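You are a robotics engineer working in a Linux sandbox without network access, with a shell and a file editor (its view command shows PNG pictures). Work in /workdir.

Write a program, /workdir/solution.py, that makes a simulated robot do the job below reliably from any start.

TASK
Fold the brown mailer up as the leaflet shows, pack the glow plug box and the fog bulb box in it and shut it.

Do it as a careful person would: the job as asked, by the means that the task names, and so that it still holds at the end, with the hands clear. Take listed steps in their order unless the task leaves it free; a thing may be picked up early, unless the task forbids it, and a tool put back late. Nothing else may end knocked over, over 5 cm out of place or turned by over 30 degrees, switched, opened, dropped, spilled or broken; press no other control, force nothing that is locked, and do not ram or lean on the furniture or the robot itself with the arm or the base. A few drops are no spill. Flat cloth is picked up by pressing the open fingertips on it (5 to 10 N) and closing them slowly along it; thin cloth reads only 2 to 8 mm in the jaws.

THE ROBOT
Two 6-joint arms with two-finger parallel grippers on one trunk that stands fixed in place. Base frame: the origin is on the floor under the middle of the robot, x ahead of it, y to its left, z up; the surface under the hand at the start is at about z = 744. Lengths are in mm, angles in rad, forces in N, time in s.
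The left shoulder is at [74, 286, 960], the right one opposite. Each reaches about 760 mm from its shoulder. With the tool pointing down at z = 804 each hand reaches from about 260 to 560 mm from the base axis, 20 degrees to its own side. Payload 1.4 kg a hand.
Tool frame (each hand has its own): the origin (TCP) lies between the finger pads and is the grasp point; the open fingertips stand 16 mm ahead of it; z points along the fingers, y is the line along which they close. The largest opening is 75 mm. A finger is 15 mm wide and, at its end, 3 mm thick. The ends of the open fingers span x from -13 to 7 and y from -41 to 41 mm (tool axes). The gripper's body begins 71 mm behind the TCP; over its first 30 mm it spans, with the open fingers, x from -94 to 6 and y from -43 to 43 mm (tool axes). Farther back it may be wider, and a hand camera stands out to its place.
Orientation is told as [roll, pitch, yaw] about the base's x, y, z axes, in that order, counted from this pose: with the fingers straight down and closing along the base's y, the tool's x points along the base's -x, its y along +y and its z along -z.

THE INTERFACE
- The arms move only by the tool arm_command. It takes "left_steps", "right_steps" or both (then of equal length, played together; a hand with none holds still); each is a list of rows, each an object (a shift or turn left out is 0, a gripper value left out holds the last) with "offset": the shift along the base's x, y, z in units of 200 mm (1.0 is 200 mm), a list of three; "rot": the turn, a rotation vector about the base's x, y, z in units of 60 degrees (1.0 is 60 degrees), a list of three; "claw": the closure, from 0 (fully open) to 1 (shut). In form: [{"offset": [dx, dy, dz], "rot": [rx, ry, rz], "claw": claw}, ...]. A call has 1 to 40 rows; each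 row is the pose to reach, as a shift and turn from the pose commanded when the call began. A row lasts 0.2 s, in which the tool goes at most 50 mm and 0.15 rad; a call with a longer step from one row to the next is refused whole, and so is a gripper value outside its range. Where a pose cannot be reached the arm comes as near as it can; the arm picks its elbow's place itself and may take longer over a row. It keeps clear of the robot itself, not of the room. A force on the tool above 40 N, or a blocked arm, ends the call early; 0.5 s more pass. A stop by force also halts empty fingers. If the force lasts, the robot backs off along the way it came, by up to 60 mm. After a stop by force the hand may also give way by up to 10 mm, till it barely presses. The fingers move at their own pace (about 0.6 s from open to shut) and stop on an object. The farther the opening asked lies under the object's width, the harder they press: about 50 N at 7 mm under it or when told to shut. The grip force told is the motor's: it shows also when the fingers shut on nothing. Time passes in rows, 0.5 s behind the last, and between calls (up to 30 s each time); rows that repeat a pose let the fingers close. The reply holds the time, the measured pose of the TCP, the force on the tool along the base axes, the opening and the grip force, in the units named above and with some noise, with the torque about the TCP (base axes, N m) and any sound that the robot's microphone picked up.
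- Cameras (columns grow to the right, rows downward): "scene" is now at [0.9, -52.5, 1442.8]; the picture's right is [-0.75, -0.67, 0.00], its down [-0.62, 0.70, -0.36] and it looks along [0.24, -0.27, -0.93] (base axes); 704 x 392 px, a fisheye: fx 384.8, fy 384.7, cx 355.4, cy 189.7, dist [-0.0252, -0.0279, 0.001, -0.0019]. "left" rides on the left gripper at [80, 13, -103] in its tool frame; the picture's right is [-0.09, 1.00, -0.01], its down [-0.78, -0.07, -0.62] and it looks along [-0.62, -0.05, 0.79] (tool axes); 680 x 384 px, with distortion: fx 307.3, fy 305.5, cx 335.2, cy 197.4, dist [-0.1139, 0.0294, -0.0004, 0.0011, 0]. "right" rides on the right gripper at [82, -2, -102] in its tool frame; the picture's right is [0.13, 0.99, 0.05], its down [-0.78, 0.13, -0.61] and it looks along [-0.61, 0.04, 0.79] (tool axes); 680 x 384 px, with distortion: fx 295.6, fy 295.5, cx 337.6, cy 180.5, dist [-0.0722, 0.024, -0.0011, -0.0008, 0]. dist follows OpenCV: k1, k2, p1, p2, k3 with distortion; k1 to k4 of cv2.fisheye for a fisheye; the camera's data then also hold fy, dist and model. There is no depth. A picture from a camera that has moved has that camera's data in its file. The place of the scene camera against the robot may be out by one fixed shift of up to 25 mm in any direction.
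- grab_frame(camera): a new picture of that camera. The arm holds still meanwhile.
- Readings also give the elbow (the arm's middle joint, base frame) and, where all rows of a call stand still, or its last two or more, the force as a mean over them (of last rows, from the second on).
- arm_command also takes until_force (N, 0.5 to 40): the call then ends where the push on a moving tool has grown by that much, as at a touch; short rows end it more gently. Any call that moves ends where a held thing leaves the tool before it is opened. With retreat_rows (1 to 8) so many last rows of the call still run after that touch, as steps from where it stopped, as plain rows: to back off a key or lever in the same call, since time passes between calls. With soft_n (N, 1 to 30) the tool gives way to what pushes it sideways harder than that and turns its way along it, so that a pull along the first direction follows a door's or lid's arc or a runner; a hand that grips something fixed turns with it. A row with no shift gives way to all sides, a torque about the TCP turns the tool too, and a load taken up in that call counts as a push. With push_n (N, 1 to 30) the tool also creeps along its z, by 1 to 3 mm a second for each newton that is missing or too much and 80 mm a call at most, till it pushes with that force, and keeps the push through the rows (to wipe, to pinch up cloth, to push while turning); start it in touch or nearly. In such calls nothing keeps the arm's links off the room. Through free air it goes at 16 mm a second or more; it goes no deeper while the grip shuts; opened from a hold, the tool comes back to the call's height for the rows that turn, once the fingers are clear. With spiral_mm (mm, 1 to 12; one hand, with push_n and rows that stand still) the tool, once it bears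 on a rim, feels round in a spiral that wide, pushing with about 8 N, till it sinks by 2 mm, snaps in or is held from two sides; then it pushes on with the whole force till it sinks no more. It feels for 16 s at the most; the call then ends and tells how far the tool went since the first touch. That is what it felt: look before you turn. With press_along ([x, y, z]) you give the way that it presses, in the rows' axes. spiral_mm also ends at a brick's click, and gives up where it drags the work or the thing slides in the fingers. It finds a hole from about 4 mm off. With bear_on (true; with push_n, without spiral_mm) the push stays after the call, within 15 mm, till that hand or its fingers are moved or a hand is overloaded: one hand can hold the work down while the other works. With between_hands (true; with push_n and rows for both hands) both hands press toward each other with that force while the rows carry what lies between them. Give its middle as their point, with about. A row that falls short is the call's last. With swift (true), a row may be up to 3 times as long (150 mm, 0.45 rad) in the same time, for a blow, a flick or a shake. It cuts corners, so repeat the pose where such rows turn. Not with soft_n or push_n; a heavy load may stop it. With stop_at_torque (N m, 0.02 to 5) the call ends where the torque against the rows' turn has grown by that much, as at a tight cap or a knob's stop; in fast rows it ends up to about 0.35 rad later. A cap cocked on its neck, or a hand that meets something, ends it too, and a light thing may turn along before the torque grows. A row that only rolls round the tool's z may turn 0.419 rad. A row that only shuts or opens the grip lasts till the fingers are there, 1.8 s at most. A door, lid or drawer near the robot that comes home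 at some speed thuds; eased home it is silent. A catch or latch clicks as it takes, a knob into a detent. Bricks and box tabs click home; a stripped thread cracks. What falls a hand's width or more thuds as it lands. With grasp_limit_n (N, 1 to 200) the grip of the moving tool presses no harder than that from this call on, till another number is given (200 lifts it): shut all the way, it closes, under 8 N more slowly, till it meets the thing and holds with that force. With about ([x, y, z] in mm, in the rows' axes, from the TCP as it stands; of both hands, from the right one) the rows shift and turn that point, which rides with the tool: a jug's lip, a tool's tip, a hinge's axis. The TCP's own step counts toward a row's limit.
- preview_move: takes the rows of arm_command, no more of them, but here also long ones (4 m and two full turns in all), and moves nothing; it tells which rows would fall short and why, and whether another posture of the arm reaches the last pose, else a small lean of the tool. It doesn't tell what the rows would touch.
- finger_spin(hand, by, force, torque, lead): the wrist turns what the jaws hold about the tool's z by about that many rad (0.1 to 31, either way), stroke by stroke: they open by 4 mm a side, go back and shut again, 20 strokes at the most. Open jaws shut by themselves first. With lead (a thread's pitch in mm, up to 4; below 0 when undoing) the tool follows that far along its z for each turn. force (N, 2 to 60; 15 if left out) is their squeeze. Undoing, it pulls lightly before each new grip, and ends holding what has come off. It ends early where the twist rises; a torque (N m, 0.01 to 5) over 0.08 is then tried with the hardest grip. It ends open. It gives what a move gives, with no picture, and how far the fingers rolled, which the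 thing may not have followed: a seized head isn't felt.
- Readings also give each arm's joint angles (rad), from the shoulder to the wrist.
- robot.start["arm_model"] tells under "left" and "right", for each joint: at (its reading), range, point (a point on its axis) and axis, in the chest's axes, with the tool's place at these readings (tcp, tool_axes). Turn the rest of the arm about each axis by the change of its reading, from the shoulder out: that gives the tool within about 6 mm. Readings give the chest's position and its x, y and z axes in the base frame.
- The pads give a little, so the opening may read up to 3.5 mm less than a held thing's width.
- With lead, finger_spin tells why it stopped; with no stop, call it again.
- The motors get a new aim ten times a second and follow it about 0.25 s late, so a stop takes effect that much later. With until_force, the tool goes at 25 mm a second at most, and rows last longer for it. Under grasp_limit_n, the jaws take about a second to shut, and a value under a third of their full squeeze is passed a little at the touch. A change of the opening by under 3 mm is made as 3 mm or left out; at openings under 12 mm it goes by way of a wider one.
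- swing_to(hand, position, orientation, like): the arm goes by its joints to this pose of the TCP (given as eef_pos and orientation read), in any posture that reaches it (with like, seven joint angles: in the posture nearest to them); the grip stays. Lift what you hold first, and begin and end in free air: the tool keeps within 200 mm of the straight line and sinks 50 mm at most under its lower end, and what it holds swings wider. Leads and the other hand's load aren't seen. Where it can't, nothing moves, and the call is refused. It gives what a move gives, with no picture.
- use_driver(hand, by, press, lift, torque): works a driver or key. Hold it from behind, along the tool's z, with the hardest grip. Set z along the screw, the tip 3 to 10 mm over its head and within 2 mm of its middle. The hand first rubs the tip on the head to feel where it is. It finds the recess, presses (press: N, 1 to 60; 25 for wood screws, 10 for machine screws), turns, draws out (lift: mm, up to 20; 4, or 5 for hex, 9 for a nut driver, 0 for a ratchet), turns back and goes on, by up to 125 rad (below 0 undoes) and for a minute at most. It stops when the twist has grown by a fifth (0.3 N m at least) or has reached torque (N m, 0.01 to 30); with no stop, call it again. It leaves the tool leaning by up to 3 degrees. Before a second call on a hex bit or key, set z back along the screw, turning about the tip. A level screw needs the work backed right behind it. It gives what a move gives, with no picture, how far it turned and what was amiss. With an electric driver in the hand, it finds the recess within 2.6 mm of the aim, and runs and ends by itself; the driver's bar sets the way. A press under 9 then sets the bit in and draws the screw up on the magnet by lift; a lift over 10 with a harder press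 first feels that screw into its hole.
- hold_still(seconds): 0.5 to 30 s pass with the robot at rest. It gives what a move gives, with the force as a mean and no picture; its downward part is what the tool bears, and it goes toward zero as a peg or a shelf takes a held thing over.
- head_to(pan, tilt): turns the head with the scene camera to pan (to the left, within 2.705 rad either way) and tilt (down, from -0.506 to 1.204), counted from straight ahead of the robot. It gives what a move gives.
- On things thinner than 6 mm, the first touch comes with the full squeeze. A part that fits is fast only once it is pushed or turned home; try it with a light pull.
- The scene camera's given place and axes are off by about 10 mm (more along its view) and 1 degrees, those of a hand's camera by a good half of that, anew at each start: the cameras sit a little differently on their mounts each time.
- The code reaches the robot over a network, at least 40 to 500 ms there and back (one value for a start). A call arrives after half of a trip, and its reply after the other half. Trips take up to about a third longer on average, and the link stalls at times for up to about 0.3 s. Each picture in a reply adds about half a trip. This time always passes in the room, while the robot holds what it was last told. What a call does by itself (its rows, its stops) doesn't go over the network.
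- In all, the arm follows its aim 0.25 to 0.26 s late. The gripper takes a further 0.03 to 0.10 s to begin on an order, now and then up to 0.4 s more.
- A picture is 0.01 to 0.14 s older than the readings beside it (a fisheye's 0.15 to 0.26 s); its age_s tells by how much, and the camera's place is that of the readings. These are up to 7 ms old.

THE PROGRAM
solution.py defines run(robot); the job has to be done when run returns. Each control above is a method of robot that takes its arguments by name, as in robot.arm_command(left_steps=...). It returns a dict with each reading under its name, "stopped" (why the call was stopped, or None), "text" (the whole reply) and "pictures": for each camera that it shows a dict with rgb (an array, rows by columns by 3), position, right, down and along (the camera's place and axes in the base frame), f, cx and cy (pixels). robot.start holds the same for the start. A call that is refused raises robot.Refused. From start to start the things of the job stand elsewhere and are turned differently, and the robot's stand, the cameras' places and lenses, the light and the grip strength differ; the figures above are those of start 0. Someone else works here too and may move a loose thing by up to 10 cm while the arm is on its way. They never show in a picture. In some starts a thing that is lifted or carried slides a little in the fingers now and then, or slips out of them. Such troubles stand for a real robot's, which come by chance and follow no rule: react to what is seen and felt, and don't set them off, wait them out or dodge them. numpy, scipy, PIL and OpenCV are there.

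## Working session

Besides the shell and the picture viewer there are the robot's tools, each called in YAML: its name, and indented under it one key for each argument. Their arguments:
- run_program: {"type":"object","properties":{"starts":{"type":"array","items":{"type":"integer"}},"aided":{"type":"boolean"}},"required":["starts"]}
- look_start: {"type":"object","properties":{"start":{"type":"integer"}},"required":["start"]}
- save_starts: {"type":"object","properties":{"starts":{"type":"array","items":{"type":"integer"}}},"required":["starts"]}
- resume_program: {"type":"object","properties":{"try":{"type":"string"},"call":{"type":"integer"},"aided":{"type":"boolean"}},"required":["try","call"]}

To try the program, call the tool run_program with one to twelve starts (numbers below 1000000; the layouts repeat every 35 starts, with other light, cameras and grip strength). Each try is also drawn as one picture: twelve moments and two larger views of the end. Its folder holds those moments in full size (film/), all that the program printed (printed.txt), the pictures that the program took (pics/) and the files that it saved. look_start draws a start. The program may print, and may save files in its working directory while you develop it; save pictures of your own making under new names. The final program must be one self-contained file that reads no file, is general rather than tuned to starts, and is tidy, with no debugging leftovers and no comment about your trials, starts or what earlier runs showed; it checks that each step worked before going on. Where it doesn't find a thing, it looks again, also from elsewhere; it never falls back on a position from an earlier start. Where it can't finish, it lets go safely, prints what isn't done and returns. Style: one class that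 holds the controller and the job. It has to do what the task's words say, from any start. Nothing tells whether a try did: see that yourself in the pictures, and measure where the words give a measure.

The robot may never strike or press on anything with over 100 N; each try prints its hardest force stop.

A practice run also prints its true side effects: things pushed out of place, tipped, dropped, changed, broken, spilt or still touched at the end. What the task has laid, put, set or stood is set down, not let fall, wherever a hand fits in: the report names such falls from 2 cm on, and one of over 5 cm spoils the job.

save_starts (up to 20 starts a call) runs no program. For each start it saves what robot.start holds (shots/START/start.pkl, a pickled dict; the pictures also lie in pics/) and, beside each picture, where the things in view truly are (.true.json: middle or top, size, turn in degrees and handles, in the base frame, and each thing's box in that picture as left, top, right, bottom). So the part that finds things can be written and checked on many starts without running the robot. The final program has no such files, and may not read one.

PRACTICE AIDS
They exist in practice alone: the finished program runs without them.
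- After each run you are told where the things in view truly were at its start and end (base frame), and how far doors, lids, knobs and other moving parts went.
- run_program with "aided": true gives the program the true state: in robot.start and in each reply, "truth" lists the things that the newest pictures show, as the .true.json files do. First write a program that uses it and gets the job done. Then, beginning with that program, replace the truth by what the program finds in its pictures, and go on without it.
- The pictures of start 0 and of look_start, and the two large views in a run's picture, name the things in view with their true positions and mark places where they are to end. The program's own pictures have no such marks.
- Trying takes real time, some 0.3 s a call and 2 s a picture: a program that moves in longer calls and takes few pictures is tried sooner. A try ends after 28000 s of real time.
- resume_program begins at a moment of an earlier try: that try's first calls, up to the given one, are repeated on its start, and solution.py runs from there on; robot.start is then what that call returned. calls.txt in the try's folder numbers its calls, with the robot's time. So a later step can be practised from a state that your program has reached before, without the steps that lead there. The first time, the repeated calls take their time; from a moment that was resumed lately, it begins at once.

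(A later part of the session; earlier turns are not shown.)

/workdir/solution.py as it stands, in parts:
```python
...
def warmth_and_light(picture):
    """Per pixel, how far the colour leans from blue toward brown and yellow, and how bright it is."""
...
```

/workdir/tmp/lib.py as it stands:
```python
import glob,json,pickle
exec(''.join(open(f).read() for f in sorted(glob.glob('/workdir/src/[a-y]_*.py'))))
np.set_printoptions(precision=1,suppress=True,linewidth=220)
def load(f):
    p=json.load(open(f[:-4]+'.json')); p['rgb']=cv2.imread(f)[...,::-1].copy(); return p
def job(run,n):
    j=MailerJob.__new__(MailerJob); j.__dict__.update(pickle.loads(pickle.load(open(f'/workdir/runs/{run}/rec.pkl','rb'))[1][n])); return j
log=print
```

run_program:
  starts: [1010,1011,1012,1013,1014,1015,1016,1017,1018,1019,1020,1021]
  aided: false

```text
start 1010: the program ran to its end; ended at 875 s after 360 calls; force stops 0; side effects: none; picture: runs/103_start1010/film.png
truly, at the start (base frame, mm): brown mailer middle [382.0, 126.0, 735.0], turned -125.0 degrees; glow plug box middle [318.0, 349.0, 748.0], turned 107.0 degrees; brown mailer inside top [385.0, 124.0, 737.0], turned -125.0 degrees; fog bulb box middle [450.0, -249.0, 747.0], turned 63.0 degrees; brown mailer front wall middle [314.0, 174.0, 735.0], turned to 0.0 degrees (shut 90.0, open 0.0); brown mailer left front ear middle [385.0, 271.0, 735.0], turned to -0.0 degrees (shut 90.0, open 0.0); brown mailer left outer wall middle [454.0, 228.0, 735.0], turned to -0.0 degrees (shut 90.0, open 0.0); brown mailer left wall top middle [472.0, 252.0, 735.0], turned to 0.0 degrees (shut 90.0, open 0.0); brown mailer right front ear middle [246.0, 76.0, 735.0], turned to -0.0 degrees (shut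 90.0, open 0.0); brown mailer left inner wall middle [489.0, 276.0, 735.0], turned to 0.0 degrees (shut 90.0, open 0.0); brown mailer back wall middle [450.0, 78.0, 735.0], turned to -0.0 degrees (shut 90.0, open 0.0); brown mailer left back ear middle [518.0, 176.0, 735.0], turned to 0.0 degrees (shut 90.0, open 0.0); brown mailer right outer wall middle [309.0, 24.0, 735.0], turned to -0.0 degrees (shut 90.0, open 0.0); brown mailer right wall top middle [292.0, 0.0, 735.0], turned to 0.0 degrees (shut 90.0, open 0.0); brown mailer right back ear middle [379.0, -19.0, 735.0], turned to 0.0 degrees (shut 90.0, open 0.0); brown mailer right inner wall middle [275.0, -24.0, 735.0], turned to 0.0 degrees (shut 90.0, open 0.0)
truly, at the end (base frame, mm): brown mailer right wall top middle [442.0, -100.0, 788.0], turned to 86.7 degrees (shut 90.0, open 0.0); brown mailer left wall top middle [431.0, 90.0, 788.0], turned to 90.6 degrees (shut 90.0, open 0.0); brown mailer right outer wall middle [442.0, -104.0, 762.0], turned to 89.5 degrees (shut 90.0, open 0.0); brown mailer left outer wall middle [431.0, 93.0, 762.0], turned to 89.5 degrees (shut 90.0, open 0.0); brown mailer right inner wall middle [442.0, -97.0, 763.0], turned to 92.5 degrees (shut 90.0, open 0.0); brown mailer right lid wing middle [442.0, -91.0, 767.0], turned to 94.2 degrees (shut 90.0, open 0.0); brown mailer left lid wing middle [431.0, 82.0, 767.0], turned to 88.8 degrees (shut 90.0, open 0.0)
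truly, parts that move: brown mailer front wall turns from 90 (shut) to 0 (open) degrees: 0 at the start, 0 to 91.9 on the way, 89.2 at the end; brown mailer left front ear turns from 90 (shut) to 0 (open) degrees: -0 at the start, -0 to 172 on the way, 89.5 at the end; brown mailer left outer wall turns from 90 (shut) to 0 (open) degrees: -0 at the start, -0 to 90.5 on the way, 89.5 at the end; brown mailer left wall top turns from 90 (shut) to 0 (open) degrees: 0 at the start, 0 to 99.1 on the way, 90.6 at the end; brown mailer right front ear turns from 90 (shut) to 0 (open) degrees: -0 at the start, -0 to 172 on the way, 89.5 at the end; brown mailer left inner wall turns from 90 (shut) to 0 (open) degrees: 0 at the start, 0 to 111 on the way, 88.6 at the end; brown mailer back wall turns from 90 (shut) to 0 (open) degrees: -0 at the start, -0.5 to 91.5 on the way, 91.3 at the end; brown mailer left back ear turns from 90 (shut) to 0 (open) degrees: 0 at the start, -1.3 to 172 on the way, 89.5 at the end
The mailer is folded, packed and shut.

start 1011: the program ran to its end; ended at 929 s after 378 calls; force stops 0; side effects: none; picture: runs/103_start1011/film.png
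truly, at the start (base frame, mm): brown mailer middle [496.0, -99.0, 740.0], turned 86.0 degrees; glow plug box middle [343.0, -334.0, 752.0], turned 164.0 degrees; brown mailer inside top [492.0, -99.0, 741.0], turned 86.0 degrees; fog bulb box middle [550.0, 162.0, 752.0], turned -45.0 degrees; brown mailer left back ear middle [405.0, -212.0, 740.0], turned to 0.0 degrees (shut 90.0, open 0.0); brown mailer left lid wing middle [323.0, -192.0, 740.0], turned to 0.0 degrees (shut 90.0, open 0.0); brown mailer left wall top middle [484.0, -253.0, 740.0], turned to 0.0 degrees (shut 90.0, open 0.0); brown mailer left outer wall middle [486.0, -223.0, 740.0], turned to -0.0 degrees (shut 90.0, open 0.0); brown mailer left inner wall middle [482.0, -282.0, 740.0], turned to 0.0 degrees (shut 90.0, open 0.0); brown mailer back wall middle [413.0, -93.0, 740.0], turned to -0.0 degrees (shut 90.0, open 0.0); brown mailer lid middle [332.0, -86.0, 740.0], turned to -0.0 degrees (shut 90.0, open 0.0); brown mailer left front ear middle [568.0, -224.0, 740.0], turned to -0.0 degrees (shut 90.0, open 0.0); brown mailer tuck flap middle [254.0, -81.0, 740.0], turned to -0.0 degrees (shut 90.0, open 0.0); brown mailer front wall middle [578.0, -105.0, 740.0], turned to 0.0 degrees (shut 90.0, open 0.0); brown mailer right lid wing middle [339.0, 20.0, 740.0], turned to 0.0 degrees (shut 90.0, open 0.0); brown mailer right back ear middle [423.0, 27.0, 740.0], turned to 0.0 degrees (shut 90.0, open 0.0)
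truly, at the end (base frame, mm): brown mailer middle [430.0, -6.0, 740.0], turned -89.0 degrees; brown mailer right wall top middle [431.0, -101.0, 793.0], turned to 86.1 degrees (shut 90.0, open 0.0); brown mailer left wall top middle [428.0, 89.0, 793.0], turned to 86.4 degrees (shut 90.0, open 0.0); brown mailer right outer wall middle [431.0, -105.0, 766.0], turned to 89.5 degrees (shut 90.0, open 0.0); brown mailer right inner wall middle [431.0, -98.0, 767.0], turned to 93.1 degrees (shut 90.0, open 0.0); brown mailer right lid wing middle [431.0, -92.0, 771.0], turned to 94.8 degrees (shut 90.0, open 0.0); brown mailer left outer wall middle [428.0, 92.0, 766.0], turned to 89.5 degrees (shut 90.0, open 0.0); brown mailer left inner wall middle [428.0, 85.0, 767.0], turned to 92.9 degrees (shut 90.0, open 0.0); brown mailer left lid wing middle [428.0, 81.0, 771.0], turned to 88.8 degrees (shut 90.0, open 0.0)
truly, parts that move: brown mailer left back ear turns from 90 (shut) to 0 (open) degrees: 0 at the start, -1.3 to 172 on the way, 89.5 at the end; brown mailer left lid wing turns from 90 (shut) to 0 (open) degrees: 0 at the start, 0 to 172 on the way, 88.8 at the end; brown mailer left wall top turns from 90 (shut) to 0 (open) degrees: 0 at the start, 0 to 98.4 on the way, 86.4 at the end; brown mailer left outer wall turns from 90 (shut) to 0 (open) degrees: -0 at the start, -0 to 90.5 on the way, 89.5 at the end; brown mailer left inner wall turns from 90 (shut) to 0 (open) degrees: 0 at the start, 0 to 107.3 on the way, 92.9 at the end; brown mailer back wall turns from 90 (shut) to 0 (open) degrees: -0 at the start, -0.4 to 91.5 on the way, 90.9 at the end; brown mailer lid turns from 90 (shut) to 0 (open) degrees: -0 at the start, -15.1 to 91.5 on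 the way, 91.5 at the end; brown mailer left front ear turns from 90 (shut) to 0 (open) degrees: -0 at the start, -0 to 172 on the way, 91.8 at the end
The mailer is folded, packed and shut.

start 1012: the program ran to its end; ended at 896 s after 360 calls; force stops 0; side effects: none; picture: runs/103_start1012/film.png
truly, at the start (base frame, mm): brown mailer middle [285.0, 114.0, 748.0], turned -76.0 degrees; glow plug box middle [276.0, 410.0, 759.0], turned -169.0 degrees; brown mailer inside top [289.0, 115.0, 749.0], turned -76.0 degrees; fog bulb box middle [336.0, -245.0, 761.0], turned -42.0 degrees; brown mailer right front ear middle [235.0, -22.0, 748.0], turned to -0.0 degrees (shut 90.0, open 0.0); brown mailer right outer wall middle [315.0, -8.0, 748.0], turned to -0.0 degrees (shut 90.0, open 0.0); brown mailer left back ear middle [336.0, 249.0, 748.0], turned to 0.0 degrees (shut 90.0, open 0.0); brown mailer right wall top middle [322.0, -37.0, 748.0], turned to 0.0 degrees (shut 90.0, open 0.0); brown mailer right inner wall middle [329.0, -65.0, 748.0], turned to 0.0 degrees (shut 90.0, open 0.0); brown mailer left inner wall middle [242.0, 292.0, 748.0], turned to 0.0 degrees (shut 90.0, open 0.0); brown mailer left wall top middle [249.0, 264.0, 748.0], turned to 0.0 degrees (shut 90.0, open 0.0); brown mailer left outer wall middle [256.0, 235.0, 748.0], turned to -0.0 degrees (shut 90.0, open 0.0); brown mailer left lid wing middle [421.0, 256.0, 748.0], turned to 0.0 degrees (shut 90.0, open 0.0); brown mailer right back ear middle [393.0, 17.0, 748.0], turned to 0.0 degrees (shut 90.0, open 0.0); brown mailer front wall middle [205.0, 94.0, 748.0], turned to 0.0 degrees (shut 90.0, open 0.0); brown mailer left front ear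 middle [178.0, 210.0, 748.0], turned to -0.0 degrees (shut 90.0, open 0.0)
truly, at the end (base frame, mm): brown mailer middle [422.0, 2.0, 748.0], turned -89.0 degrees; brown mailer left wall top middle [421.0, 97.0, 801.0], turned to 91.0 degrees (shut 90.0, open 0.0); brown mailer right wall top middle [424.0, -94.0, 801.0], turned to 90.3 degrees (shut 90.0, open 0.0); brown mailer left outer wall middle [421.0, 100.0, 775.0], turned to 89.5 degrees (shut 90.0, open 0.0); brown mailer left inner wall middle [421.0, 93.0, 775.0], turned to 88.3 degrees (shut 90.0, open 0.0); brown mailer left lid wing middle [421.0, 89.0, 779.0], turned to 88.8 degrees (shut 90.0, open 0.0); brown mailer right outer wall middle [424.0, -97.0, 775.0], turned to 89.5 degrees (shut 90.0, open 0.0); brown mailer right inner wall middle [424.0, -90.0, 775.0], turned to 88.9 degrees (shut 90.0, open 0.0); brown mailer right lid wing middle [424.0, -86.0, 779.0], turned to 88.8 degrees (shut 90.0, open 0.0)
truly, parts that move: brown mailer right front ear turns from 90 (shut) to 0 (open) degrees: -0 at the start, -0 to 172 on the way, 89.5 at the end; brown mailer right outer wall turns from 90 (shut) to 0 (open) degrees: -0 at the start, -0.1 to 90.5 on the way, 89.5 at the end; brown mailer left back ear turns from 90 (shut) to 0 (open) degrees: 0 at the start, -1.3 to 172 on the way, 89.5 at the end; brown mailer right wall top turns from 90 (shut) to 0 (open) degrees: 0 at the start, -0.1 to 99.3 on the way, 90.3 at the end; brown mailer right inner wall turns from 90 (shut) to 0 (open) degrees: 0 at the start, 0 to 107.3 on the way, 88.9 at the end; brown mailer left inner wall turns from 90 (shut) to 0 (open) degrees: 0 at the start, 0 to 109.8 on the way, 88.3 at the end; brown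 mailer left wall top turns from 90 (shut) to 0 (open) degrees: 0 at the start, 0 to 99.3 on the way, 91 at the end; brown mailer left outer wall turns from 90 (shut) to 0 (open) degrees: -0 at the start, -0 to 90.5 on the way, 89.5 at the end
The mailer is folded, packed and shut.

start 1013: the program ran to its end; ended at 997 s after 386 calls; force stops 0; side effects: none; picture: runs/103_start1013/film.png
truly, at the start (base frame, mm): brown mailer middle [456.0, 67.0, 740.0], turned -173.0 degrees; glow plug box middle [358.0, -353.0, 752.0], turned -92.0 degrees; brown mailer inside top [456.0, 63.0, 741.0], turned -173.0 degrees; fog bulb box middle [316.0, 233.0, 751.0], turned 177.0 degrees; brown mailer right lid wing middle [371.0, -111.0, 740.0], turned to 0.0 degrees (shut 90.0, open 0.0); brown mailer tuck flap middle [485.0, -174.0, 740.0], turned to -0.0 degrees (shut 90.0, open 0.0); brown mailer lid middle [476.0, -97.0, 740.0], turned to -0.0 degrees (shut 90.0, open 0.0); brown mailer right back ear middle [347.0, -29.0, 740.0], turned to 0.0 degrees (shut 90.0, open 0.0); brown mailer right front ear middle [327.0, 133.0, 740.0], turned to -0.0 degrees (shut 90.0, open 0.0); brown mailer back wall middle [466.0, -16.0, 740.0], turned to -0.0 degrees (shut 90.0, open 0.0); brown mailer right wall top middle [302.0, 48.0, 740.0], turned to 0.0 degrees (shut 90.0, open 0.0); brown mailer right outer wall middle [332.0, 51.0, 740.0], turned to -0.0 degrees (shut 90.0, open 0.0); brown mailer right inner wall middle [273.0, 44.0, 740.0], turned to 0.0 degrees (shut 90.0, open 0.0); brown mailer front wall middle [446.0, 149.0, 740.0], turned to 0.0 degrees (shut 90.0, open 0.0); brown mailer left lid wing middle [582.0, -85.0, 740.0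], turned to 0.0 degrees (shut 90.0, open 0.0); brown mailer left back ear middle [585.0, 0.0, 740.0], turned to 0.0 degrees (shut 90.0, open 0.0)
truly, at the end (base frame, mm): brown mailer right wall top middle [431.0, -95.0, 793.0], turned to 89.8 degrees (shut 90.0, open 0.0); brown mailer left wall top middle [426.0, 96.0, 793.0], turned to 89.1 degrees (shut 90.0, open 0.0); brown mailer right outer wall middle [431.0, -98.0, 766.0], turned to 89.5 degrees (shut 90.0, open 0.0); brown mailer left outer wall middle [426.0, 99.0, 766.0], turned to 89.5 degrees (shut 90.0, open 0.0); brown mailer right inner wall middle [430.0, -91.0, 767.0], turned to 89.4 degrees (shut 90.0, open 0.0); brown mailer right lid wing middle [430.0, -87.0, 771.0], turned to 88.8 degrees (shut 90.0, open 0.0); brown mailer left lid wing middle [426.0, 88.0, 771.0], turned to 88.8 degrees (shut 90.0, open 0.0)
truly, parts that move: brown mailer right lid wing turns from 90 (shut) to 0 (open) degrees: 0 at the start, -1.6 to 172 on the way, 88.8 at the end; brown mailer tuck flap turns from 90 (shut) to 0 (open) degrees: -0 at the start, -1.4 to 126.7 on the way, 88.5 at the end; brown mailer lid turns from 90 (shut) to 0 (open) degrees: -0 at the start, -13.6 to 91 on the way, 91 at the end; brown mailer right back ear turns from 90 (shut) to 0 (open) degrees: 0 at the start, -3.4 to 172 on the way, 89.5 at the end; brown mailer right front ear turns from 90 (shut) to 0 (open) degrees: -0 at the start, -0 to 172 on the way, 89.5 at the end; brown mailer back wall turns from 90 (shut) to 0 (open) degrees: -0 at the start, -0.5 to 91.5 on the way, 91.4 at the end; brown mailer right wall top turns from 90 (shut) to 0 (open) degrees: 0 at the start, -0.1 to 98.2 on the way, 89.8 at the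 end; brown mailer right outer wall turns from 90 (shut) to 0 (open) degrees: -0 at the start, -0.1 to 90.5 on the way, 89.5 at the end
The mailer is folded, packed and shut.

start 1014: the program ran to its end; ended at 950 s after 378 calls; force stops 0; side effects: none; picture: runs/103_start1014/film.png
truly, at the start (base frame, mm): brown mailer middle [430.0, -95.0, 744.0], turned -127.0 degrees; glow plug box middle [399.0, -393.0, 756.0], turned 30.0 degrees; brown mailer inside top [433.0, -97.0, 746.0], turned -127.0 degrees; fog bulb box middle [671.0, 24.0, 757.0], turned -78.0 degrees; brown mailer right inner wall middle [318.0, -242.0, 744.0], turned to 0.0 degrees (shut 90.0, open 0.0); brown mailer right wall top middle [336.0, -218.0, 744.0], turned to 0.0 degrees (shut 90.0, open 0.0); brown mailer right outer wall middle [354.0, -194.0, 744.0], turned to -0.0 degrees (shut 90.0, open 0.0); brown mailer right back ear middle [422.0, -240.0, 744.0], turned to 0.0 degrees (shut 90.0, open 0.0); brown mailer right front ear middle [292.0, -141.0, 744.0], turned to -0.0 degrees (shut 90.0, open 0.0); brown mailer right lid wing middle [497.0, -280.0, 744.0], turned to 0.0 degrees (shut 90.0, open 0.0); brown mailer back wall middle [496.0, -146.0, 744.0], turned to -0.0 degrees (shut 90.0, open 0.0); brown mailer front wall middle [364.0, -45.0, 744.0], turned to 0.0 degrees (shut 90.0, open 0.0); brown mailer lid middle [560.0, -195.0, 744.0], turned to -0.0 degrees (shut 90.0, open 0.0); brown mailer tuck flap middle [622.0, -242.0, 744.0], turned to -0.0 degrees (shut 90.0, open 0.0); brown mailer left back ear middle [567.0, -50.0, 744.0], turned to 0.0 degrees (shut 90.0, open 0.0); brown mailer left outer wall middle [506.0, 4.0, 744.0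], turned to -0.0 degrees (shut 90.0, open 0.0)
truly, at the end (base frame, mm): brown mailer right wall top middle [445.0, -98.0, 797.0], turned to 89.2 degrees (shut 90.0, open 0.0); brown mailer right outer wall middle [445.0, -102.0, 771.0], turned to 89.5 degrees (shut 90.0, open 0.0); brown mailer left wall top middle [441.0, 92.0, 797.0], turned to 90.7 degrees (shut 90.0, open 0.0); brown mailer right inner wall middle [445.0, -94.0, 771.0], turned to 90.1 degrees (shut 90.0, open 0.0); brown mailer right lid wing middle [445.0, -88.0, 776.0], turned to 94.8 degrees (shut 90.0, open 0.0); brown mailer left outer wall middle [441.0, 95.0, 771.0], turned to 89.5 degrees (shut 90.0, open 0.0); brown mailer left lid wing middle [441.0, 84.0, 776.0], turned to 88.8 degrees (shut 90.0, open 0.0)
truly, parts that move: brown mailer right inner wall turns from 90 (shut) to 0 (open) degrees: 0 at the start, 0 to 106.2 on the way, 90.1 at the end; brown mailer right wall top turns from 90 (shut) to 0 (open) degrees: 0 at the start, 0 to 98.3 on the way, 89.2 at the end; brown mailer right outer wall turns from 90 (shut) to 0 (open) degrees: -0 at the start, -0.1 to 90.5 on the way, 89.5 at the end; brown mailer right back ear turns from 90 (shut) to 0 (open) degrees: 0 at the start, -3.4 to 172 on the way, 89.5 at the end; brown mailer right front ear turns from 90 (shut) to 0 (open) degrees: -0 at the start, -0 to 172 on the way, 89.5 at the end; brown mailer right lid wing turns from 90 (shut) to 0 (open) degrees: 0 at the start, -1.2 to 172 on the way, 94.8 at the end; brown mailer back wall turns from 90 (shut) to 0 (open) degrees: -0 at the start, -0.5 to 92.4 on the way, 91.4 at the end; brown mailer front wall turns from 90 (shut) to 0 (open) degrees: 0 at the start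, 0 to 91.4 on the way, 89 at the end
The mailer is folded, packed and shut.

start 1015: the program ran to its end; ended at 850 s after 332 calls; force stops 0; side effects: none; picture: runs/103_start1015/film.png
truly, at the start (base frame, mm): brown mailer middle [440.0, -80.0, 746.0], turned -43.0 degrees; glow plug box middle [275.0, -486.0, 757.0], turned -98.0 degrees; brown mailer inside top [443.0, -77.0, 747.0], turned -43.0 degrees; fog bulb box middle [416.0, 191.0, 758.0], turned 78.0 degrees; brown mailer left inner wall middle [307.0, 46.0, 746.0], turned to 0.0 degrees (shut 90.0, open 0.0); brown mailer left wall top middle [328.0, 26.0, 746.0], turned to 0.0 degrees (shut 90.0, open 0.0); brown mailer left outer wall middle [350.0, 5.0, 746.0], turned to -0.0 degrees (shut 90.0, open 0.0); brown mailer left front ear middle [297.0, -58.0, 746.0], turned to -0.0 degrees (shut 90.0, open 0.0); brown mailer left back ear middle [410.0, 61.0, 746.0], turned to 0.0 degrees (shut 90.0, open 0.0); brown mailer left lid wing middle [477.0, 113.0, 746.0], turned to 0.0 degrees (shut 90.0, open 0.0); brown mailer front wall middle [384.0, -141.0, 746.0], turned to 0.0 degrees (shut 90.0, open 0.0); brown mailer back wall middle [498.0, -20.0, 746.0], turned to -0.0 degrees (shut 90.0, open 0.0); brown mailer right front ear middle [471.0, -222.0, 746.0], turned to -0.0 degrees (shut 90.0, open 0.0); brown mailer lid middle [553.0, 39.0, 746.0], turned to -0.0 degrees (shut 90.0, open 0.0); brown mailer right outer wall middle [531.0, -166.0, 746.0], turned to -0.0 degrees (shut 90.0, open 0.0); brown mailer right wall top middle [553.0, -187.0, 746.0], turned to 0.0 degrees (shut 90.0, open 0.0)
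truly, at the end (base frame, mm): brown mailer middle [443.0, -4.0, 746.0], turned -90.0 degrees; brown mailer right wall top middle [443.0, -99.0, 799.0], turned to 86.6 degrees (shut 90.0, open 0.0); brown mailer left wall top middle [444.0, 91.0, 799.0], turned to 86.4 degrees (shut 90.0, open 0.0); brown mailer right outer wall middle [443.0, -102.0, 772.0], turned to 89.5 degrees (shut 90.0, open 0.0); brown mailer left outer wall middle [444.0, 95.0, 772.0], turned to 89.5 degrees (shut 90.0, open 0.0); brown mailer right inner wall middle [443.0, -95.0, 773.0], turned to 92.6 degrees (shut 90.0, open 0.0); brown mailer right lid wing middle [442.0, -89.0, 777.0], turned to 95.3 degrees (shut 90.0, open 0.0); brown mailer left lid wing middle [443.0, 84.0, 777.0], turned to 88.8 degrees (shut 90.0, open 0.0)
truly, parts that move: brown mailer left inner wall turns from 90 (shut) to 0 (open) degrees: 0 at the start, 0 to 109.2 on the way, 92.8 at the end; brown mailer left wall top turns from 90 (shut) to 0 (open) degrees: 0 at the start, 0 to 98.6 on the way, 86.4 at the end; brown mailer left outer wall turns from 90 (shut) to 0 (open) degrees: -0 at the start, -0 to 90.5 on the way, 89.5 at the end; brown mailer left front ear turns from 90 (shut) to 0 (open) degrees: -0 at the start, -0 to 172 on the way, 89.5 at the end; brown mailer left back ear turns from 90 (shut) to 0 (open) degrees: 0 at the start, -1.3 to 172 on the way, 89.5 at the end; brown mailer left lid wing turns from 90 (shut) to 0 (open) degrees: 0 at the start, 0 to 172 on the way, 88.8 at the end; brown mailer front wall turns from 90 (shut) to 0 (open) degrees: 0 at the start, 0 to 91.9 on the way, 89.1 at the end; brown mailer back wall turns from 90 (shut) to 0 (open) degrees: -0 at the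 start, -0.5 to 92 on the way, 91.4 at the end
The mailer is folded, packed and shut.

start 1016: the program ran to its end; ended at 1053 s after 378 calls; force stops 0; side effects: none; picture: runs/103_start1016/film.png
truly, at the start (base frame, mm): brown mailer middle [331.0, -201.0, 740.0], turned 152.0 degrees; glow plug box middle [272.0, -552.0, 752.0], turned -102.0 degrees; brown mailer inside top [329.0, -204.0, 742.0], turned 152.0 degrees; fog bulb box middle [442.0, 83.0, 753.0], turned 148.0 degrees; brown mailer right front ear middle [264.0, -72.0, 740.0], turned to -0.0 degrees (shut 90.0, open 0.0); brown mailer right outer wall middle [221.0, -142.0, 740.0], turned to -0.0 degrees (shut 90.0, open 0.0); brown mailer right wall top middle [195.0, -128.0, 740.0], turned to -0.0 degrees (shut 90.0, open 0.0); brown mailer right inner wall middle [169.0, -114.0, 740.0], turned to -0.0 degrees (shut 90.0, open 0.0); brown mailer front wall middle [370.0, -128.0, 740.0], turned to 0.0 degrees (shut 90.0, open 0.0); brown mailer lid middle [253.0, -346.0, 740.0], turned to -0.0 degrees (shut 90.0, open 0.0); brown mailer tuck flap middle [216.0, -414.0, 740.0], turned to -0.0 degrees (shut 90.0, open 0.0); brown mailer left lid wing middle [346.0, -397.0, 740.0], turned to 0.0 degrees (shut 90.0, open 0.0); brown mailer right back ear middle [187.0, -216.0, 740.0], turned to 0.0 degrees (shut 90.0, open 0.0); brown mailer back wall middle [292.0, -274.0, 740.0], turned to -0.0 degrees (shut 90.0, open 0.0); brown mailer right lid wing middle [159.0, -297.0, 740.0], turned to 0.0 degrees (shut 90.0, open 0.0); brown mailer left back ear middle [398.0, -329.0, 740.0], turned to 0.0 degrees (shut 90.0, open 0.0)
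truly, at the end (base frame, mm): brown mailer middle [419.0, -9.0, 740.0], turned -89.0 degrees; brown mailer right wall top middle [420.0, -104.0, 793.0], turned to 91.2 degrees (shut 90.0, open 0.0); brown mailer left wall top middle [418.0, 86.0, 793.0], turned to 89.8 degrees (shut 90.0, open 0.0); brown mailer right outer wall middle [420.0, -107.0, 767.0], turned to 89.5 degrees (shut 90.0, open 0.0); brown mailer right inner wall middle [420.0, -100.0, 767.0], turned to 88.1 degrees (shut 90.0, open 0.0); brown mailer right lid wing middle [420.0, -96.0, 772.0], turned to 88.8 degrees (shut 90.0, open 0.0); brown mailer left outer wall middle [418.0, 90.0, 767.0], turned to 89.5 degrees (shut 90.0, open 0.0); brown mailer left lid wing middle [418.0, 79.0, 772.0], turned to 88.8 degrees (shut 90.0, open 0.0)
truly, parts that move: brown mailer right front ear turns from 90 (shut) to 0 (open) degrees: -0 at the start, -0 to 172 on the way, 89.5 at the end; brown mailer right outer wall turns from 90 (shut) to 0 (open) degrees: -0 at the start, -0.1 to 90.5 on the way, 89.5 at the end; brown mailer right wall top turns from 90 (shut) to 0 (open) degrees: -0 at the start, -0.1 to 99 on the way, 91.2 at the end; brown mailer right inner wall turns from 90 (shut) to 0 (open) degrees: -0 at the start, -0 to 107.7 on the way, 88.1 at the end; brown mailer front wall turns from 90 (shut) to 0 (open) degrees: 0 at the start, -0.1 to 91.8 on the way, 89.3 at the end; brown mailer lid turns from 90 (shut) to 0 (open) degrees: -0 at the start, -13.1 to 91.3 on the way, 91.3 at the end; brown mailer tuck flap turns from 90 (shut) to 0 (open) degrees: -0 at the start, -1.5 to 123.9 on the way, 88.2 at the end; brown mailer left lid wing turns from 90 (shut) to 0 (open) degrees: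 0 at the start, 0 to 172 on the way, 88.8 at the end
The mailer is folded, packed and shut.

start 1017: the program ran to its end; ended at 898 s after 342 calls; force stops 0; side effects: none; picture: runs/103_start1017/film.png
truly, at the start (base frame, mm): brown mailer middle [477.0, 58.0, 750.0], turned -82.0 degrees; glow plug box middle [550.0, -215.0, 761.0], turned -134.0 degrees; brown mailer inside top [481.0, 59.0, 751.0], turned -82.0 degrees; fog bulb box middle [429.0, 381.0, 761.0], turned -113.0 degrees; brown mailer left inner wall middle [450.0, 240.0, 750.0], turned to 0.0 degrees (shut 90.0, open 0.0); brown mailer left wall top middle [455.0, 211.0, 750.0], turned to 0.0 degrees (shut 90.0, open 0.0); brown mailer left front ear middle [379.0, 165.0, 750.0], turned to -0.0 degrees (shut 90.0, open 0.0); brown mailer left outer wall middle [459.0, 182.0, 750.0], turned to -0.0 degrees (shut 90.0, open 0.0)
truly, at the end (base frame, mm): brown mailer right wall top middle [424.0, -101.0, 803.0], turned to 90.4 degrees (shut 90.0, open 0.0); brown mailer left wall top middle [431.0, 89.0, 803.0], turned to 90.0 degrees (shut 90.0, open 0.0); brown mailer right outer wall middle [424.0, -105.0, 776.0], turned to 89.5 degrees (shut 90.0, open 0.0); brown mailer right inner wall middle [424.0, -98.0, 777.0], turned to 88.8 degrees (shut 90.0, open 0.0); brown mailer left outer wall middle [431.0, 92.0, 776.0], turned to 89.5 degrees (shut 90.0, open 0.0); brown mailer right lid wing middle [424.0, -91.0, 781.0], turned to 95.3 degrees (shut 90.0, open 0.0); brown mailer left lid wing middle [430.0, 81.0, 781.0], turned to 88.8 degrees (shut 90.0, open 0.0)
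truly, parts that move: brown mailer left inner wall turns from 90 (shut) to 0 (open) degrees: 0 at the start, 0 to 109.1 on the way, 89.2 at the end; brown mailer left wall top turns from 90 (shut) to 0 (open) degrees: 0 at the start, 0 to 98.8 on the way, 90 at the end; brown mailer left front ear turns from 90 (shut) to 0 (open) degrees: -0 at the start, -0 to 172 on the way, 89.5 at the end; brown mailer left outer wall turns from 90 (shut) to 0 (open) degrees: -0 at the start, -0 to 90.5 on the way, 89.5 at the end; brown mailer right front ear turns from 90 (shut) to 0 (open) degrees: -0 at the start, -0 to 172 on the way, 89.5 at the end; brown mailer left back ear turns from 90 (shut) to 0 (open) degrees: 0 at the start, -1.5 to 172 on the way, 89.5 at the end; brown mailer right inner wall turns from 90 (shut) to 0 (open) degrees: 0 at the start, 0 to 109.2 on the way, 88.8 at the end; brown mailer front wall turns from 90 (shut) to 0 (open) degrees: 0 at the start, 0 to 91.5 on the way, 89 at the end
The mailer is folded, packed and shut.

start 1018: the program ran to its end; ended at 66 s after 60 calls; force stops 0; side effects: none; picture: runs/103_start1018/film.png
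truly, at the start (base frame, mm): brown mailer middle [441.0, -128.0, 742.0], turned -98.0 degrees; glow plug box middle [361.0, 242.0, 752.0], turned 27.0 degrees; brown mailer inside top [445.0, -128.0, 743.0], turned -98.0 degrees; fog bulb box middle [452.0, -389.0, 755.0], turned -133.0 degrees; brown mailer left front ear middle [376.0, 2.0, 742.0], turned to -0.0 degrees (shut 90.0, open 0.0); brown mailer front wall middle [359.0, -117.0, 742.0], turned to 0.0 degrees (shut 90.0, open 0.0); brown mailer left outer wall middle [458.0, -4.0, 742.0], turned to -0.0 degrees (shut 90.0, open 0.0); brown mailer left wall top middle [462.0, 26.0, 742.0], turned to 0.0 degrees (shut 90.0, open 0.0); brown mailer left inner wall middle [466.0, 55.0, 742.0], turned to 0.0 degrees (shut 90.0, open 0.0); brown mailer left back ear middle [538.0, -20.0, 742.0], turned to 0.0 degrees (shut 90.0, open 0.0); brown mailer right front ear middle [344.0, -235.0, 742.0], turned to -0.0 degrees (shut 90.0, open 0.0); brown mailer back wall middle [524.0, -139.0, 742.0], turned to -0.0 degrees (shut 90.0, open 0.0); brown mailer right outer wall middle [424.0, -252.0, 742.0], turned to -0.0 degrees (shut 90.0, open 0.0); brown mailer right inner wall middle [416.0, -310.0, 742.0], turned to 0.0 degrees (shut 90.0, open 0.0); brown mailer right wall top middle [420.0, -281.0, 742.0], turned to 0.0 degrees (shut 90.0, open 0.0); brown mailer left lid wing middle [620.0, -45.0, 742.0], turned to 0.0 degrees (shut 90.0, open 0.0)
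truly, at the end (base frame, mm): brown mailer middle [441.0, -128.0, 742.0], turned -98.0 degrees; glow plug box middle [361.0, 242.0, 752.0], turned 27.0 degrees; brown mailer inside top [445.0, -128.0, 743.0], turned -98.0 degrees; fog bulb box middle [452.0, -389.0, 755.0], turned -133.0 degrees; brown mailer right front ear middle [344.0, -235.0, 742.0], turned to -0.0 degrees (shut 90.0, open 0.0); brown mailer right inner wall middle [416.0, -310.0, 742.0], turned to 0.0 degrees (shut 90.0, open 0.0); brown mailer right wall top middle [420.0, -281.0, 742.0], turned to 0.0 degrees (shut 90.0, open 0.0); brown mailer right outer wall middle [424.0, -252.0, 742.0], turned to -0.0 degrees (shut 90.0, open 0.0); brown mailer right back ear middle [506.0, -257.0, 742.0], turned to 0.0 degrees (shut 90.0, open 0.0); brown mailer front wall middle [359.0, -117.0, 742.0], turned to 0.0 degrees (shut 90.0, open 0.0)
truly, parts that move: brown mailer left front ear turns from 90 (shut) to 0 (open) degrees: -0 at the start, -0 to -0 on the way, -0 at the end; brown mailer front wall turns from 90 (shut) to 0 (open) degrees: 0 at the start, 0 to 0 on the way, 0 at the end; brown mailer left outer wall turns from 90 (shut) to 0 (open) degrees: -0 at the start, -0 to -0 on the way, -0 at the end; brown mailer left wall top turns from 90 (shut) to 0 (open) degrees: 0 at the start, 0 to 0 on the way, 0 at the end; brown mailer left inner wall turns from 90 (shut) to 0 (open) degrees: 0 at the start, 0 to 0 on the way, 0 at the end; brown mailer left back ear turns from 90 (shut) to 0 (open) degrees: 0 at the start, 0 to 0 on the way, 0 at the end; brown mailer right front ear turns from 90 (shut) to 0 (open) degrees: -0 at the start, -0 to -0 on the way, -0 at the end; brown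 mailer back wall turns from 90 (shut) to 0 (open) degrees: -0 at the start, -0 to -0 on the way, -0 at the end
Setback: the flat mailer is nowhere to be seen.
Setback: the flat mailer is nowhere to be seen.
Setback: the flat mailer is nowhere to be seen.
Setback: the flat mailer is nowhere to be seen.
Setback: the flat mailer is nowhere to be seen.
Not done: find the mailer, make room, raise the front wall, raise the back wall, set the back wall upright, fold the left ears in, fold the right ears in, roll the left wall, roll the right wall, pack the fog bulb box, pack the glow plug box, fold wings and tuck flap, shut the lid.

start 1019: the program ran to its end; ended at 881 s after 352 calls; force stops 0; side effects: none; picture: runs/103_start1019/film.png
truly, at the start (base frame, mm): brown mailer middle [480.0, -11.0, 735.0], turned -140.0 degrees; glow plug box middle [597.0, 233.0, 747.0], turned -138.0 degrees; brown mailer inside top [482.0, -14.0, 736.0], turned -140.0 degrees; fog bulb box middle [406.0, -289.0, 747.0], turned -134.0 degrees; brown mailer right inner wall middle [339.0, -130.0, 735.0], turned to 0.0 degrees (shut 90.0, open 0.0); brown mailer right wall top middle [361.0, -111.0, 735.0], turned to 0.0 degrees (shut 90.0, open 0.0); brown mailer right outer wall middle [384.0, -91.0, 735.0], turned to -0.0 degrees (shut 90.0, open 0.0); brown mailer right front ear middle [335.0, -26.0, 735.0], turned to -0.0 degrees (shut 90.0, open 0.0); brown mailer right back ear middle [441.0, -150.0, 735.0], turned to 0.0 degrees (shut 90.0, open 0.0); brown mailer right lid wing middle [506.0, -206.0, 735.0], turned to 0.0 degrees (shut 90.0, open 0.0); brown mailer front wall middle [426.0, 53.0, 735.0], turned to 0.0 degrees (shut 90.0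, open 0.0); brown mailer back wall middle [533.0, -74.0, 735.0], turned to -0.0 degrees (shut 90.0, open 0.0); brown mailer lid middle [586.0, -136.0, 735.0], turned to -0.0 degrees (shut 90.0, open 0.0); brown mailer tuck flap middle [636.0, -195.0, 735.0], turned to -0.0 degrees (shut 90.0, open 0.0)
truly, at the end (base frame, mm): brown mailer right wall top middle [440.0, -107.0, 788.0], turned to 90.6 degrees (shut 90.0, open 0.0); brown mailer right outer wall middle [440.0, -111.0, 762.0], turned to 89.5 degrees (shut 90.0, open 0.0); brown mailer left wall top middle [436.0, 83.0, 788.0], turned to 90.1 degrees (shut 90.0, open 0.0); brown mailer right inner wall middle [440.0, -103.0, 762.0], turned to 88.6 degrees (shut 90.0, open 0.0); brown mailer right lid wing middle [440.0, -97.0, 766.0], turned to 94.7 degrees (shut 90.0, open 0.0); brown mailer left outer wall middle [436.0, 86.0, 762.0], turned to 89.5 degrees (shut 90.0, open 0.0); brown mailer left lid wing middle [437.0, 75.0, 766.0], turned to 88.8 degrees (shut 90.0, open 0.0)
truly, parts that move: brown mailer right inner wall turns from 90 (shut) to 0 (open) degrees: 0 at the start, 0 to 110.3 on the way, 88.6 at the end; brown mailer right wall top turns from 90 (shut) to 0 (open) degrees: 0 at the start, -0.1 to 98.2 on the way, 90.6 at the end; brown mailer right outer wall turns from 90 (shut) to 0 (open) degrees: -0 at the start, -0.1 to 90.6 on the way, 89.5 at the end; brown mailer right front ear turns from 90 (shut) to 0 (open) degrees: -0 at the start, -0 to 172 on the way, 89.5 at the end; brown mailer right back ear turns from 90 (shut) to 0 (open) degrees: 0 at the start, -3.6 to 172 on the way, 89.5 at the end; brown mailer right lid wing turns from 90 (shut) to 0 (open) degrees: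 0 at the start, -1.1 to 172 on the way, 94.7 at the end; brown mailer front wall turns from 90 (shut) to 0 (open) degrees: 0 at the start, 0 to 91.8 on the way, 89.2 at the end; brown mailer back wall turns from 90 (shut) to 0 (open) degrees: -0 at the start, -0.6 to 92.3 on the way, 91.3 at the end
The mailer is folded, packed and shut.

start 1020: the program ran to its end; ended at 943 s after 414 calls; force stops 0; side effects: none; picture: runs/103_start1020/film.png
truly, at the start (base frame, mm): brown mailer middle [391.0, -142.0, 748.0], turned 179.0 degrees; glow plug box middle [214.0, -415.0, 759.0], turned -144.0 degrees; brown mailer inside top [391.0, -146.0, 749.0], turned 179.0 degrees; fog bulb box middle [615.0, 74.0, 760.0], turned -71.0 degrees; brown mailer right lid wing middle [282.0, -306.0, 748.0], turned to 0.0 degrees (shut 90.0, open 0.0); brown mailer right back ear middle [270.0, -222.0, 748.0], turned to 0.0 degrees (shut 90.0, open 0.0); brown mailer lid middle [388.0, -307.0, 748.0], turned to -0.0 degrees (shut 90.0, open 0.0); brown mailer back wall middle [390.0, -225.0, 748.0], turned to -0.0 degrees (shut 90.0, open 0.0); brown mailer right outer wall middle [266.0, -140.0, 748.0], turned to -0.0 degrees (shut 90.0, open 0.0); brown mailer tuck flap middle [387.0, -385.0, 748.0], turned to -0.0 degrees (shut 90.0, open 0.0); brown mailer right wall top middle [236.0, -140.0, 748.0], turned to -0.0 degrees (shut 90.0, open 0.0); brown mailer right inner wall middle [207.0, -139.0, 748.0], turned to -0.0 degrees (shut 90.0, open 0.0); brown mailer left lid wing middle [495.0, -310.0, 748.0], turned to 0.0 degrees (shut 90.0, open 0.0); brown mailer right front ear middle [273.0, -59.0, 748.0], turned to -0.0 degrees (shut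 90.0, open 0.0); brown mailer left back ear middle [509.0, -226.0, 748.0], turned to 0.0 degrees (shut 90.0, open 0.0); brown mailer front wall middle [393.0, -60.0, 748.0], turned to 0.0 degrees (shut 90.0, open 0.0)
truly, at the end (base frame, mm): brown mailer right wall top middle [439.0, -101.0, 801.0], turned to 90.9 degrees (shut 90.0, open 0.0); brown mailer left wall top middle [438.0, 89.0, 801.0], turned to 89.7 degrees (shut 90.0, open 0.0); brown mailer right outer wall middle [439.0, -104.0, 775.0], turned to 89.5 degrees (shut 90.0, open 0.0); brown mailer right inner wall middle [439.0, -97.0, 775.0], turned to 88.3 degrees (shut 90.0, open 0.0); brown mailer left outer wall middle [438.0, 93.0, 775.0], turned to 89.5 degrees (shut 90.0, open 0.0); brown mailer left lid wing middle [438.0, 82.0, 779.0], turned to 88.8 degrees (shut 90.0, open 0.0)
truly, parts that move: brown mailer right lid wing turns from 90 (shut) to 0 (open) degrees: 0 at the start, -0.9 to 172 on the way, 94.7 at the end; brown mailer right back ear turns from 90 (shut) to 0 (open) degrees: 0 at the start, -3.3 to 172 on the way, 89.5 at the end; brown mailer lid turns from 90 (shut) to 0 (open) degrees: -0 at the start, -14.6 to 91.5 on the way, 91.5 at the end; brown mailer back wall turns from 90 (shut) to 0 (open) degrees: -0 at the start, -0.6 to 91.4 on the way, 90.9 at the end; brown mailer right outer wall turns from 90 (shut) to 0 (open) degrees: -0 at the start, -0.1 to 90.5 on the way, 89.5 at the end; brown mailer tuck flap turns from 90 (shut) to 0 (open) degrees: -0 at the start, -1.5 to 125 on the way, 88 at the end; brown mailer right wall top turns from 90 (shut) to 0 (open) degrees: -0 at the start, -0.1 to 98.8 on the way, 90.9 at the end; brown mailer right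 inner wall turns from 90 (shut) to 0 (open) degrees: -0 at the start, -0 to 102.2 on the way, 88.3 at the end
The mailer is folded, packed and shut.

start 1021: the program ran to its end; ended at 897 s after 354 calls; force stops 0; side effects: none; picture: runs/103_start1021/film.png
truly, at the start (base frame, mm): brown mailer middle [442.0, 80.0, 747.0], turned -27.0 degrees; glow plug box middle [469.0, -201.0, 758.0], turned 140.0 degrees; brown mailer inside top [444.0, 83.0, 749.0], turned -27.0 degrees; fog bulb box middle [303.0, 317.0, 759.0], turned 77.0 degrees; brown mailer left back ear middle [372.0, 206.0, 747.0], turned to 0.0 degrees (shut 90.0, open 0.0); brown mailer left lid wing middle [422.0, 276.0, 747.0], turned to 0.0 degrees (shut 90.0, open 0.0); brown mailer left outer wall middle [330.0, 136.0, 747.0], turned to -0.0 degrees (shut 90.0, open 0.0); brown mailer left wall top middle [304.0, 149.0, 747.0], turned to 0.0 degrees (shut 90.0, open 0.0); brown mailer left inner wall middle [278.0, 162.0, 747.0], turned to 0.0 degrees (shut 90.0, open 0.0); brown mailer back wall middle [479.0, 154.0, 747.0], turned to -0.0 degrees (shut 90.0, open 0.0); brown mailer lid middle [516.0, 227.0, 747.0], turned to -0.0 degrees (shut 90.0, open 0.0); brown mailer left front ear middle [298.0, 60.0, 747.0], turned to -0.0 degrees (shut 90.0, open 0.0); brown mailer tuck flap middle [551.0, 296.0, 747.0], turned to -0.0 degrees (shut 90.0, open 0.0); brown mailer front wall middle [405.0, 6.0, 747.0], turned to 0.0 degrees (shut 90.0, open 0.0); brown mailer right lid wing middle [611.0, 180.0, 747.0], turned to 0.0 degrees (shut 90.0, open 0.0); brown mailer right back ear middle [586.0, 99.0, 747.0], turned to 0.0 degrees (shut 90.0, open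 0.0)
truly, at the end (base frame, mm): brown mailer right wall top middle [427.0, -98.0, 800.0], turned to 87.9 degrees (shut 90.0, open 0.0); brown mailer left wall top middle [425.0, 92.0, 801.0], turned to 86.5 degrees (shut 90.0, open 0.0); brown mailer right outer wall middle [427.0, -101.0, 774.0], turned to 89.5 degrees (shut 90.0, open 0.0); brown mailer left outer wall middle [425.0, 96.0, 774.0], turned to 89.5 degrees (shut 90.0, open 0.0); brown mailer right inner wall middle [427.0, -94.0, 775.0], turned to 91.3 degrees (shut 90.0, open 0.0); brown mailer right lid wing middle [427.0, -90.0, 779.0], turned to 88.8 degrees (shut 90.0, open 0.0); brown mailer left lid wing middle [425.0, 84.0, 779.0], turned to 88.8 degrees (shut 90.0, open 0.0)
truly, parts that move: brown mailer left back ear turns from 90 (shut) to 0 (open) degrees: 0 at the start, -1.3 to 172 on the way, 89.5 at the end; brown mailer left lid wing turns from 90 (shut) to 0 (open) degrees: 0 at the start, 0 to 172 on the way, 88.8 at the end; brown mailer left outer wall turns from 90 (shut) to 0 (open) degrees: -0 at the start, -0 to 90.5 on the way, 89.5 at the end; brown mailer left wall top turns from 90 (shut) to 0 (open) degrees: 0 at the start, 0 to 97.7 on the way, 86.5 at the end; brown mailer left inner wall turns from 90 (shut) to 0 (open) degrees: 0 at the start, 0 to 110.6 on the way, 92.7 at the end; brown mailer back wall turns from 90 (shut) to 0 (open) degrees: -0 at the start, -0.5 to 92 on the way, 91.3 at the end; brown mailer lid turns from 90 (shut) to 0 (open) degrees: -0 at the start, -15.8 to 91.1 on the way, 91.1 at the end; brown mailer left front ear turns from 90 (shut) to 0 (open) degrees: -0 at the start, -0 to 172 on the way, 91.2 at the end
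The mailer is folded, packed and shut.
```

```bash
cd /workdir && cp solution.py tmp/solution_103.py; python3 - <<'E'
import sys,glob,cv2,numpy as np
sys.path[:0]=['/workdir','/workdir/dev']
import solution as S
P=sorted(glob.glob('runs/103_start1018/pics/*scene.png')); print(P[:6])
im=cv2.imread(P[1]); w,l=S.warmth_and_light({'rgb':im[...,::-1]})
v=cv2.applyColorMap(np.uint8(np.clip((w-np.percentile(w,35))*400+100,0,255)),cv2.COLORMAP_JET)
cv2.imwrite('tmp/b.png',np.hstack([im,v]))
print('overexposed share',np.mean(im[150:,200:500,1]>245))
E
sed -n 1,25p dev/light.py | cut -c1-200
```

```text
['runs/103_start1018/pics/000_scene.png', 'runs/103_start1018/pics/003_scene.png', 'runs/103_start1018/pics/005_scene.png', 'runs/103_start1018/pics/007_scene.png', 'runs/103_start1018/pics/009_scene.png', 'runs/103_start1018/pics/016_scene.png']
overexposed share 0.2814462809917355
import sys,os; sys.path[:0]=['/workdir/tmp']
from lib import *
def truth(s):
    T={}
    for f in glob.glob(f'/workdir/shots/{s}/pics/*.true.json'):
        d=json.load(open(f)); d=d if isinstance(d,list) else d.get('things',d)
        for t in d: T[t['name'].replace('brown mailer','').strip() or 'M']=t
    return T
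def tpose(T):
    piv={'front wall':-56.5,'back wall':56.5,'left outer wall':98j,'right outer wall':-98j}
    a=[complex(*T['M']['centre'][:2])]; b=[0]; th=[]
    for k in piv:
        if k in T: a.append(complex(*T[k]['pivot'][:2])); b.append(piv[k]); th.append(complex(*T[k]['axis'][:2])*1j/piv[k]*abs(piv[k]))
    a=np.array(a);b=np.array(b); t=np.angle(((a-a.mean())*np.conj(b-b.mean())).sum()/1e4+np.mean(th)); c=a.mean()-b.mean()*np.exp(1j*t)
    return flat_pose(c.real,c.imag,T['M']['centre'][2]-1.5,np.degrees(t))
def masks(p,M,m):
    a=np.zeros(p['rgb'].shape[:2],np.uint8); g=np.stack(np.mgrid[-200:360:2.,-300:300:2.],-1).reshape(-1,2)
    sh=np.zeros((280,300),np.uint8)
    for *_,o in PANELS.values(): cv2.fillPoly(sh,[np.int32((o[:,::-1]+(300,200))/2)],1)
    din=cv2.distanceTransform(sh,cv2.DIST_L2,3).ravel()*2; dout=cv2.distanceTransform(1-sh,cv2.DIST_L2,3).ravel()*2
    px=project(p,stated_camera(p),carry(M,np.c_[g,0*g[:,0]])); ok=np.isfinite(px[:,0])&(px>2).all(1)&(px<np.array(a.shape[::-1])-3).all(1)
    return [tuple(np.int32(px[ok&s][:,::-1]).T) for s in (din>m,(dout>m)&(dout<m+50))]
STARTS=sorted(int(d) for d in os.listdir('/workdir/shots'))
if __name__=='__main__':
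    R=[]
```

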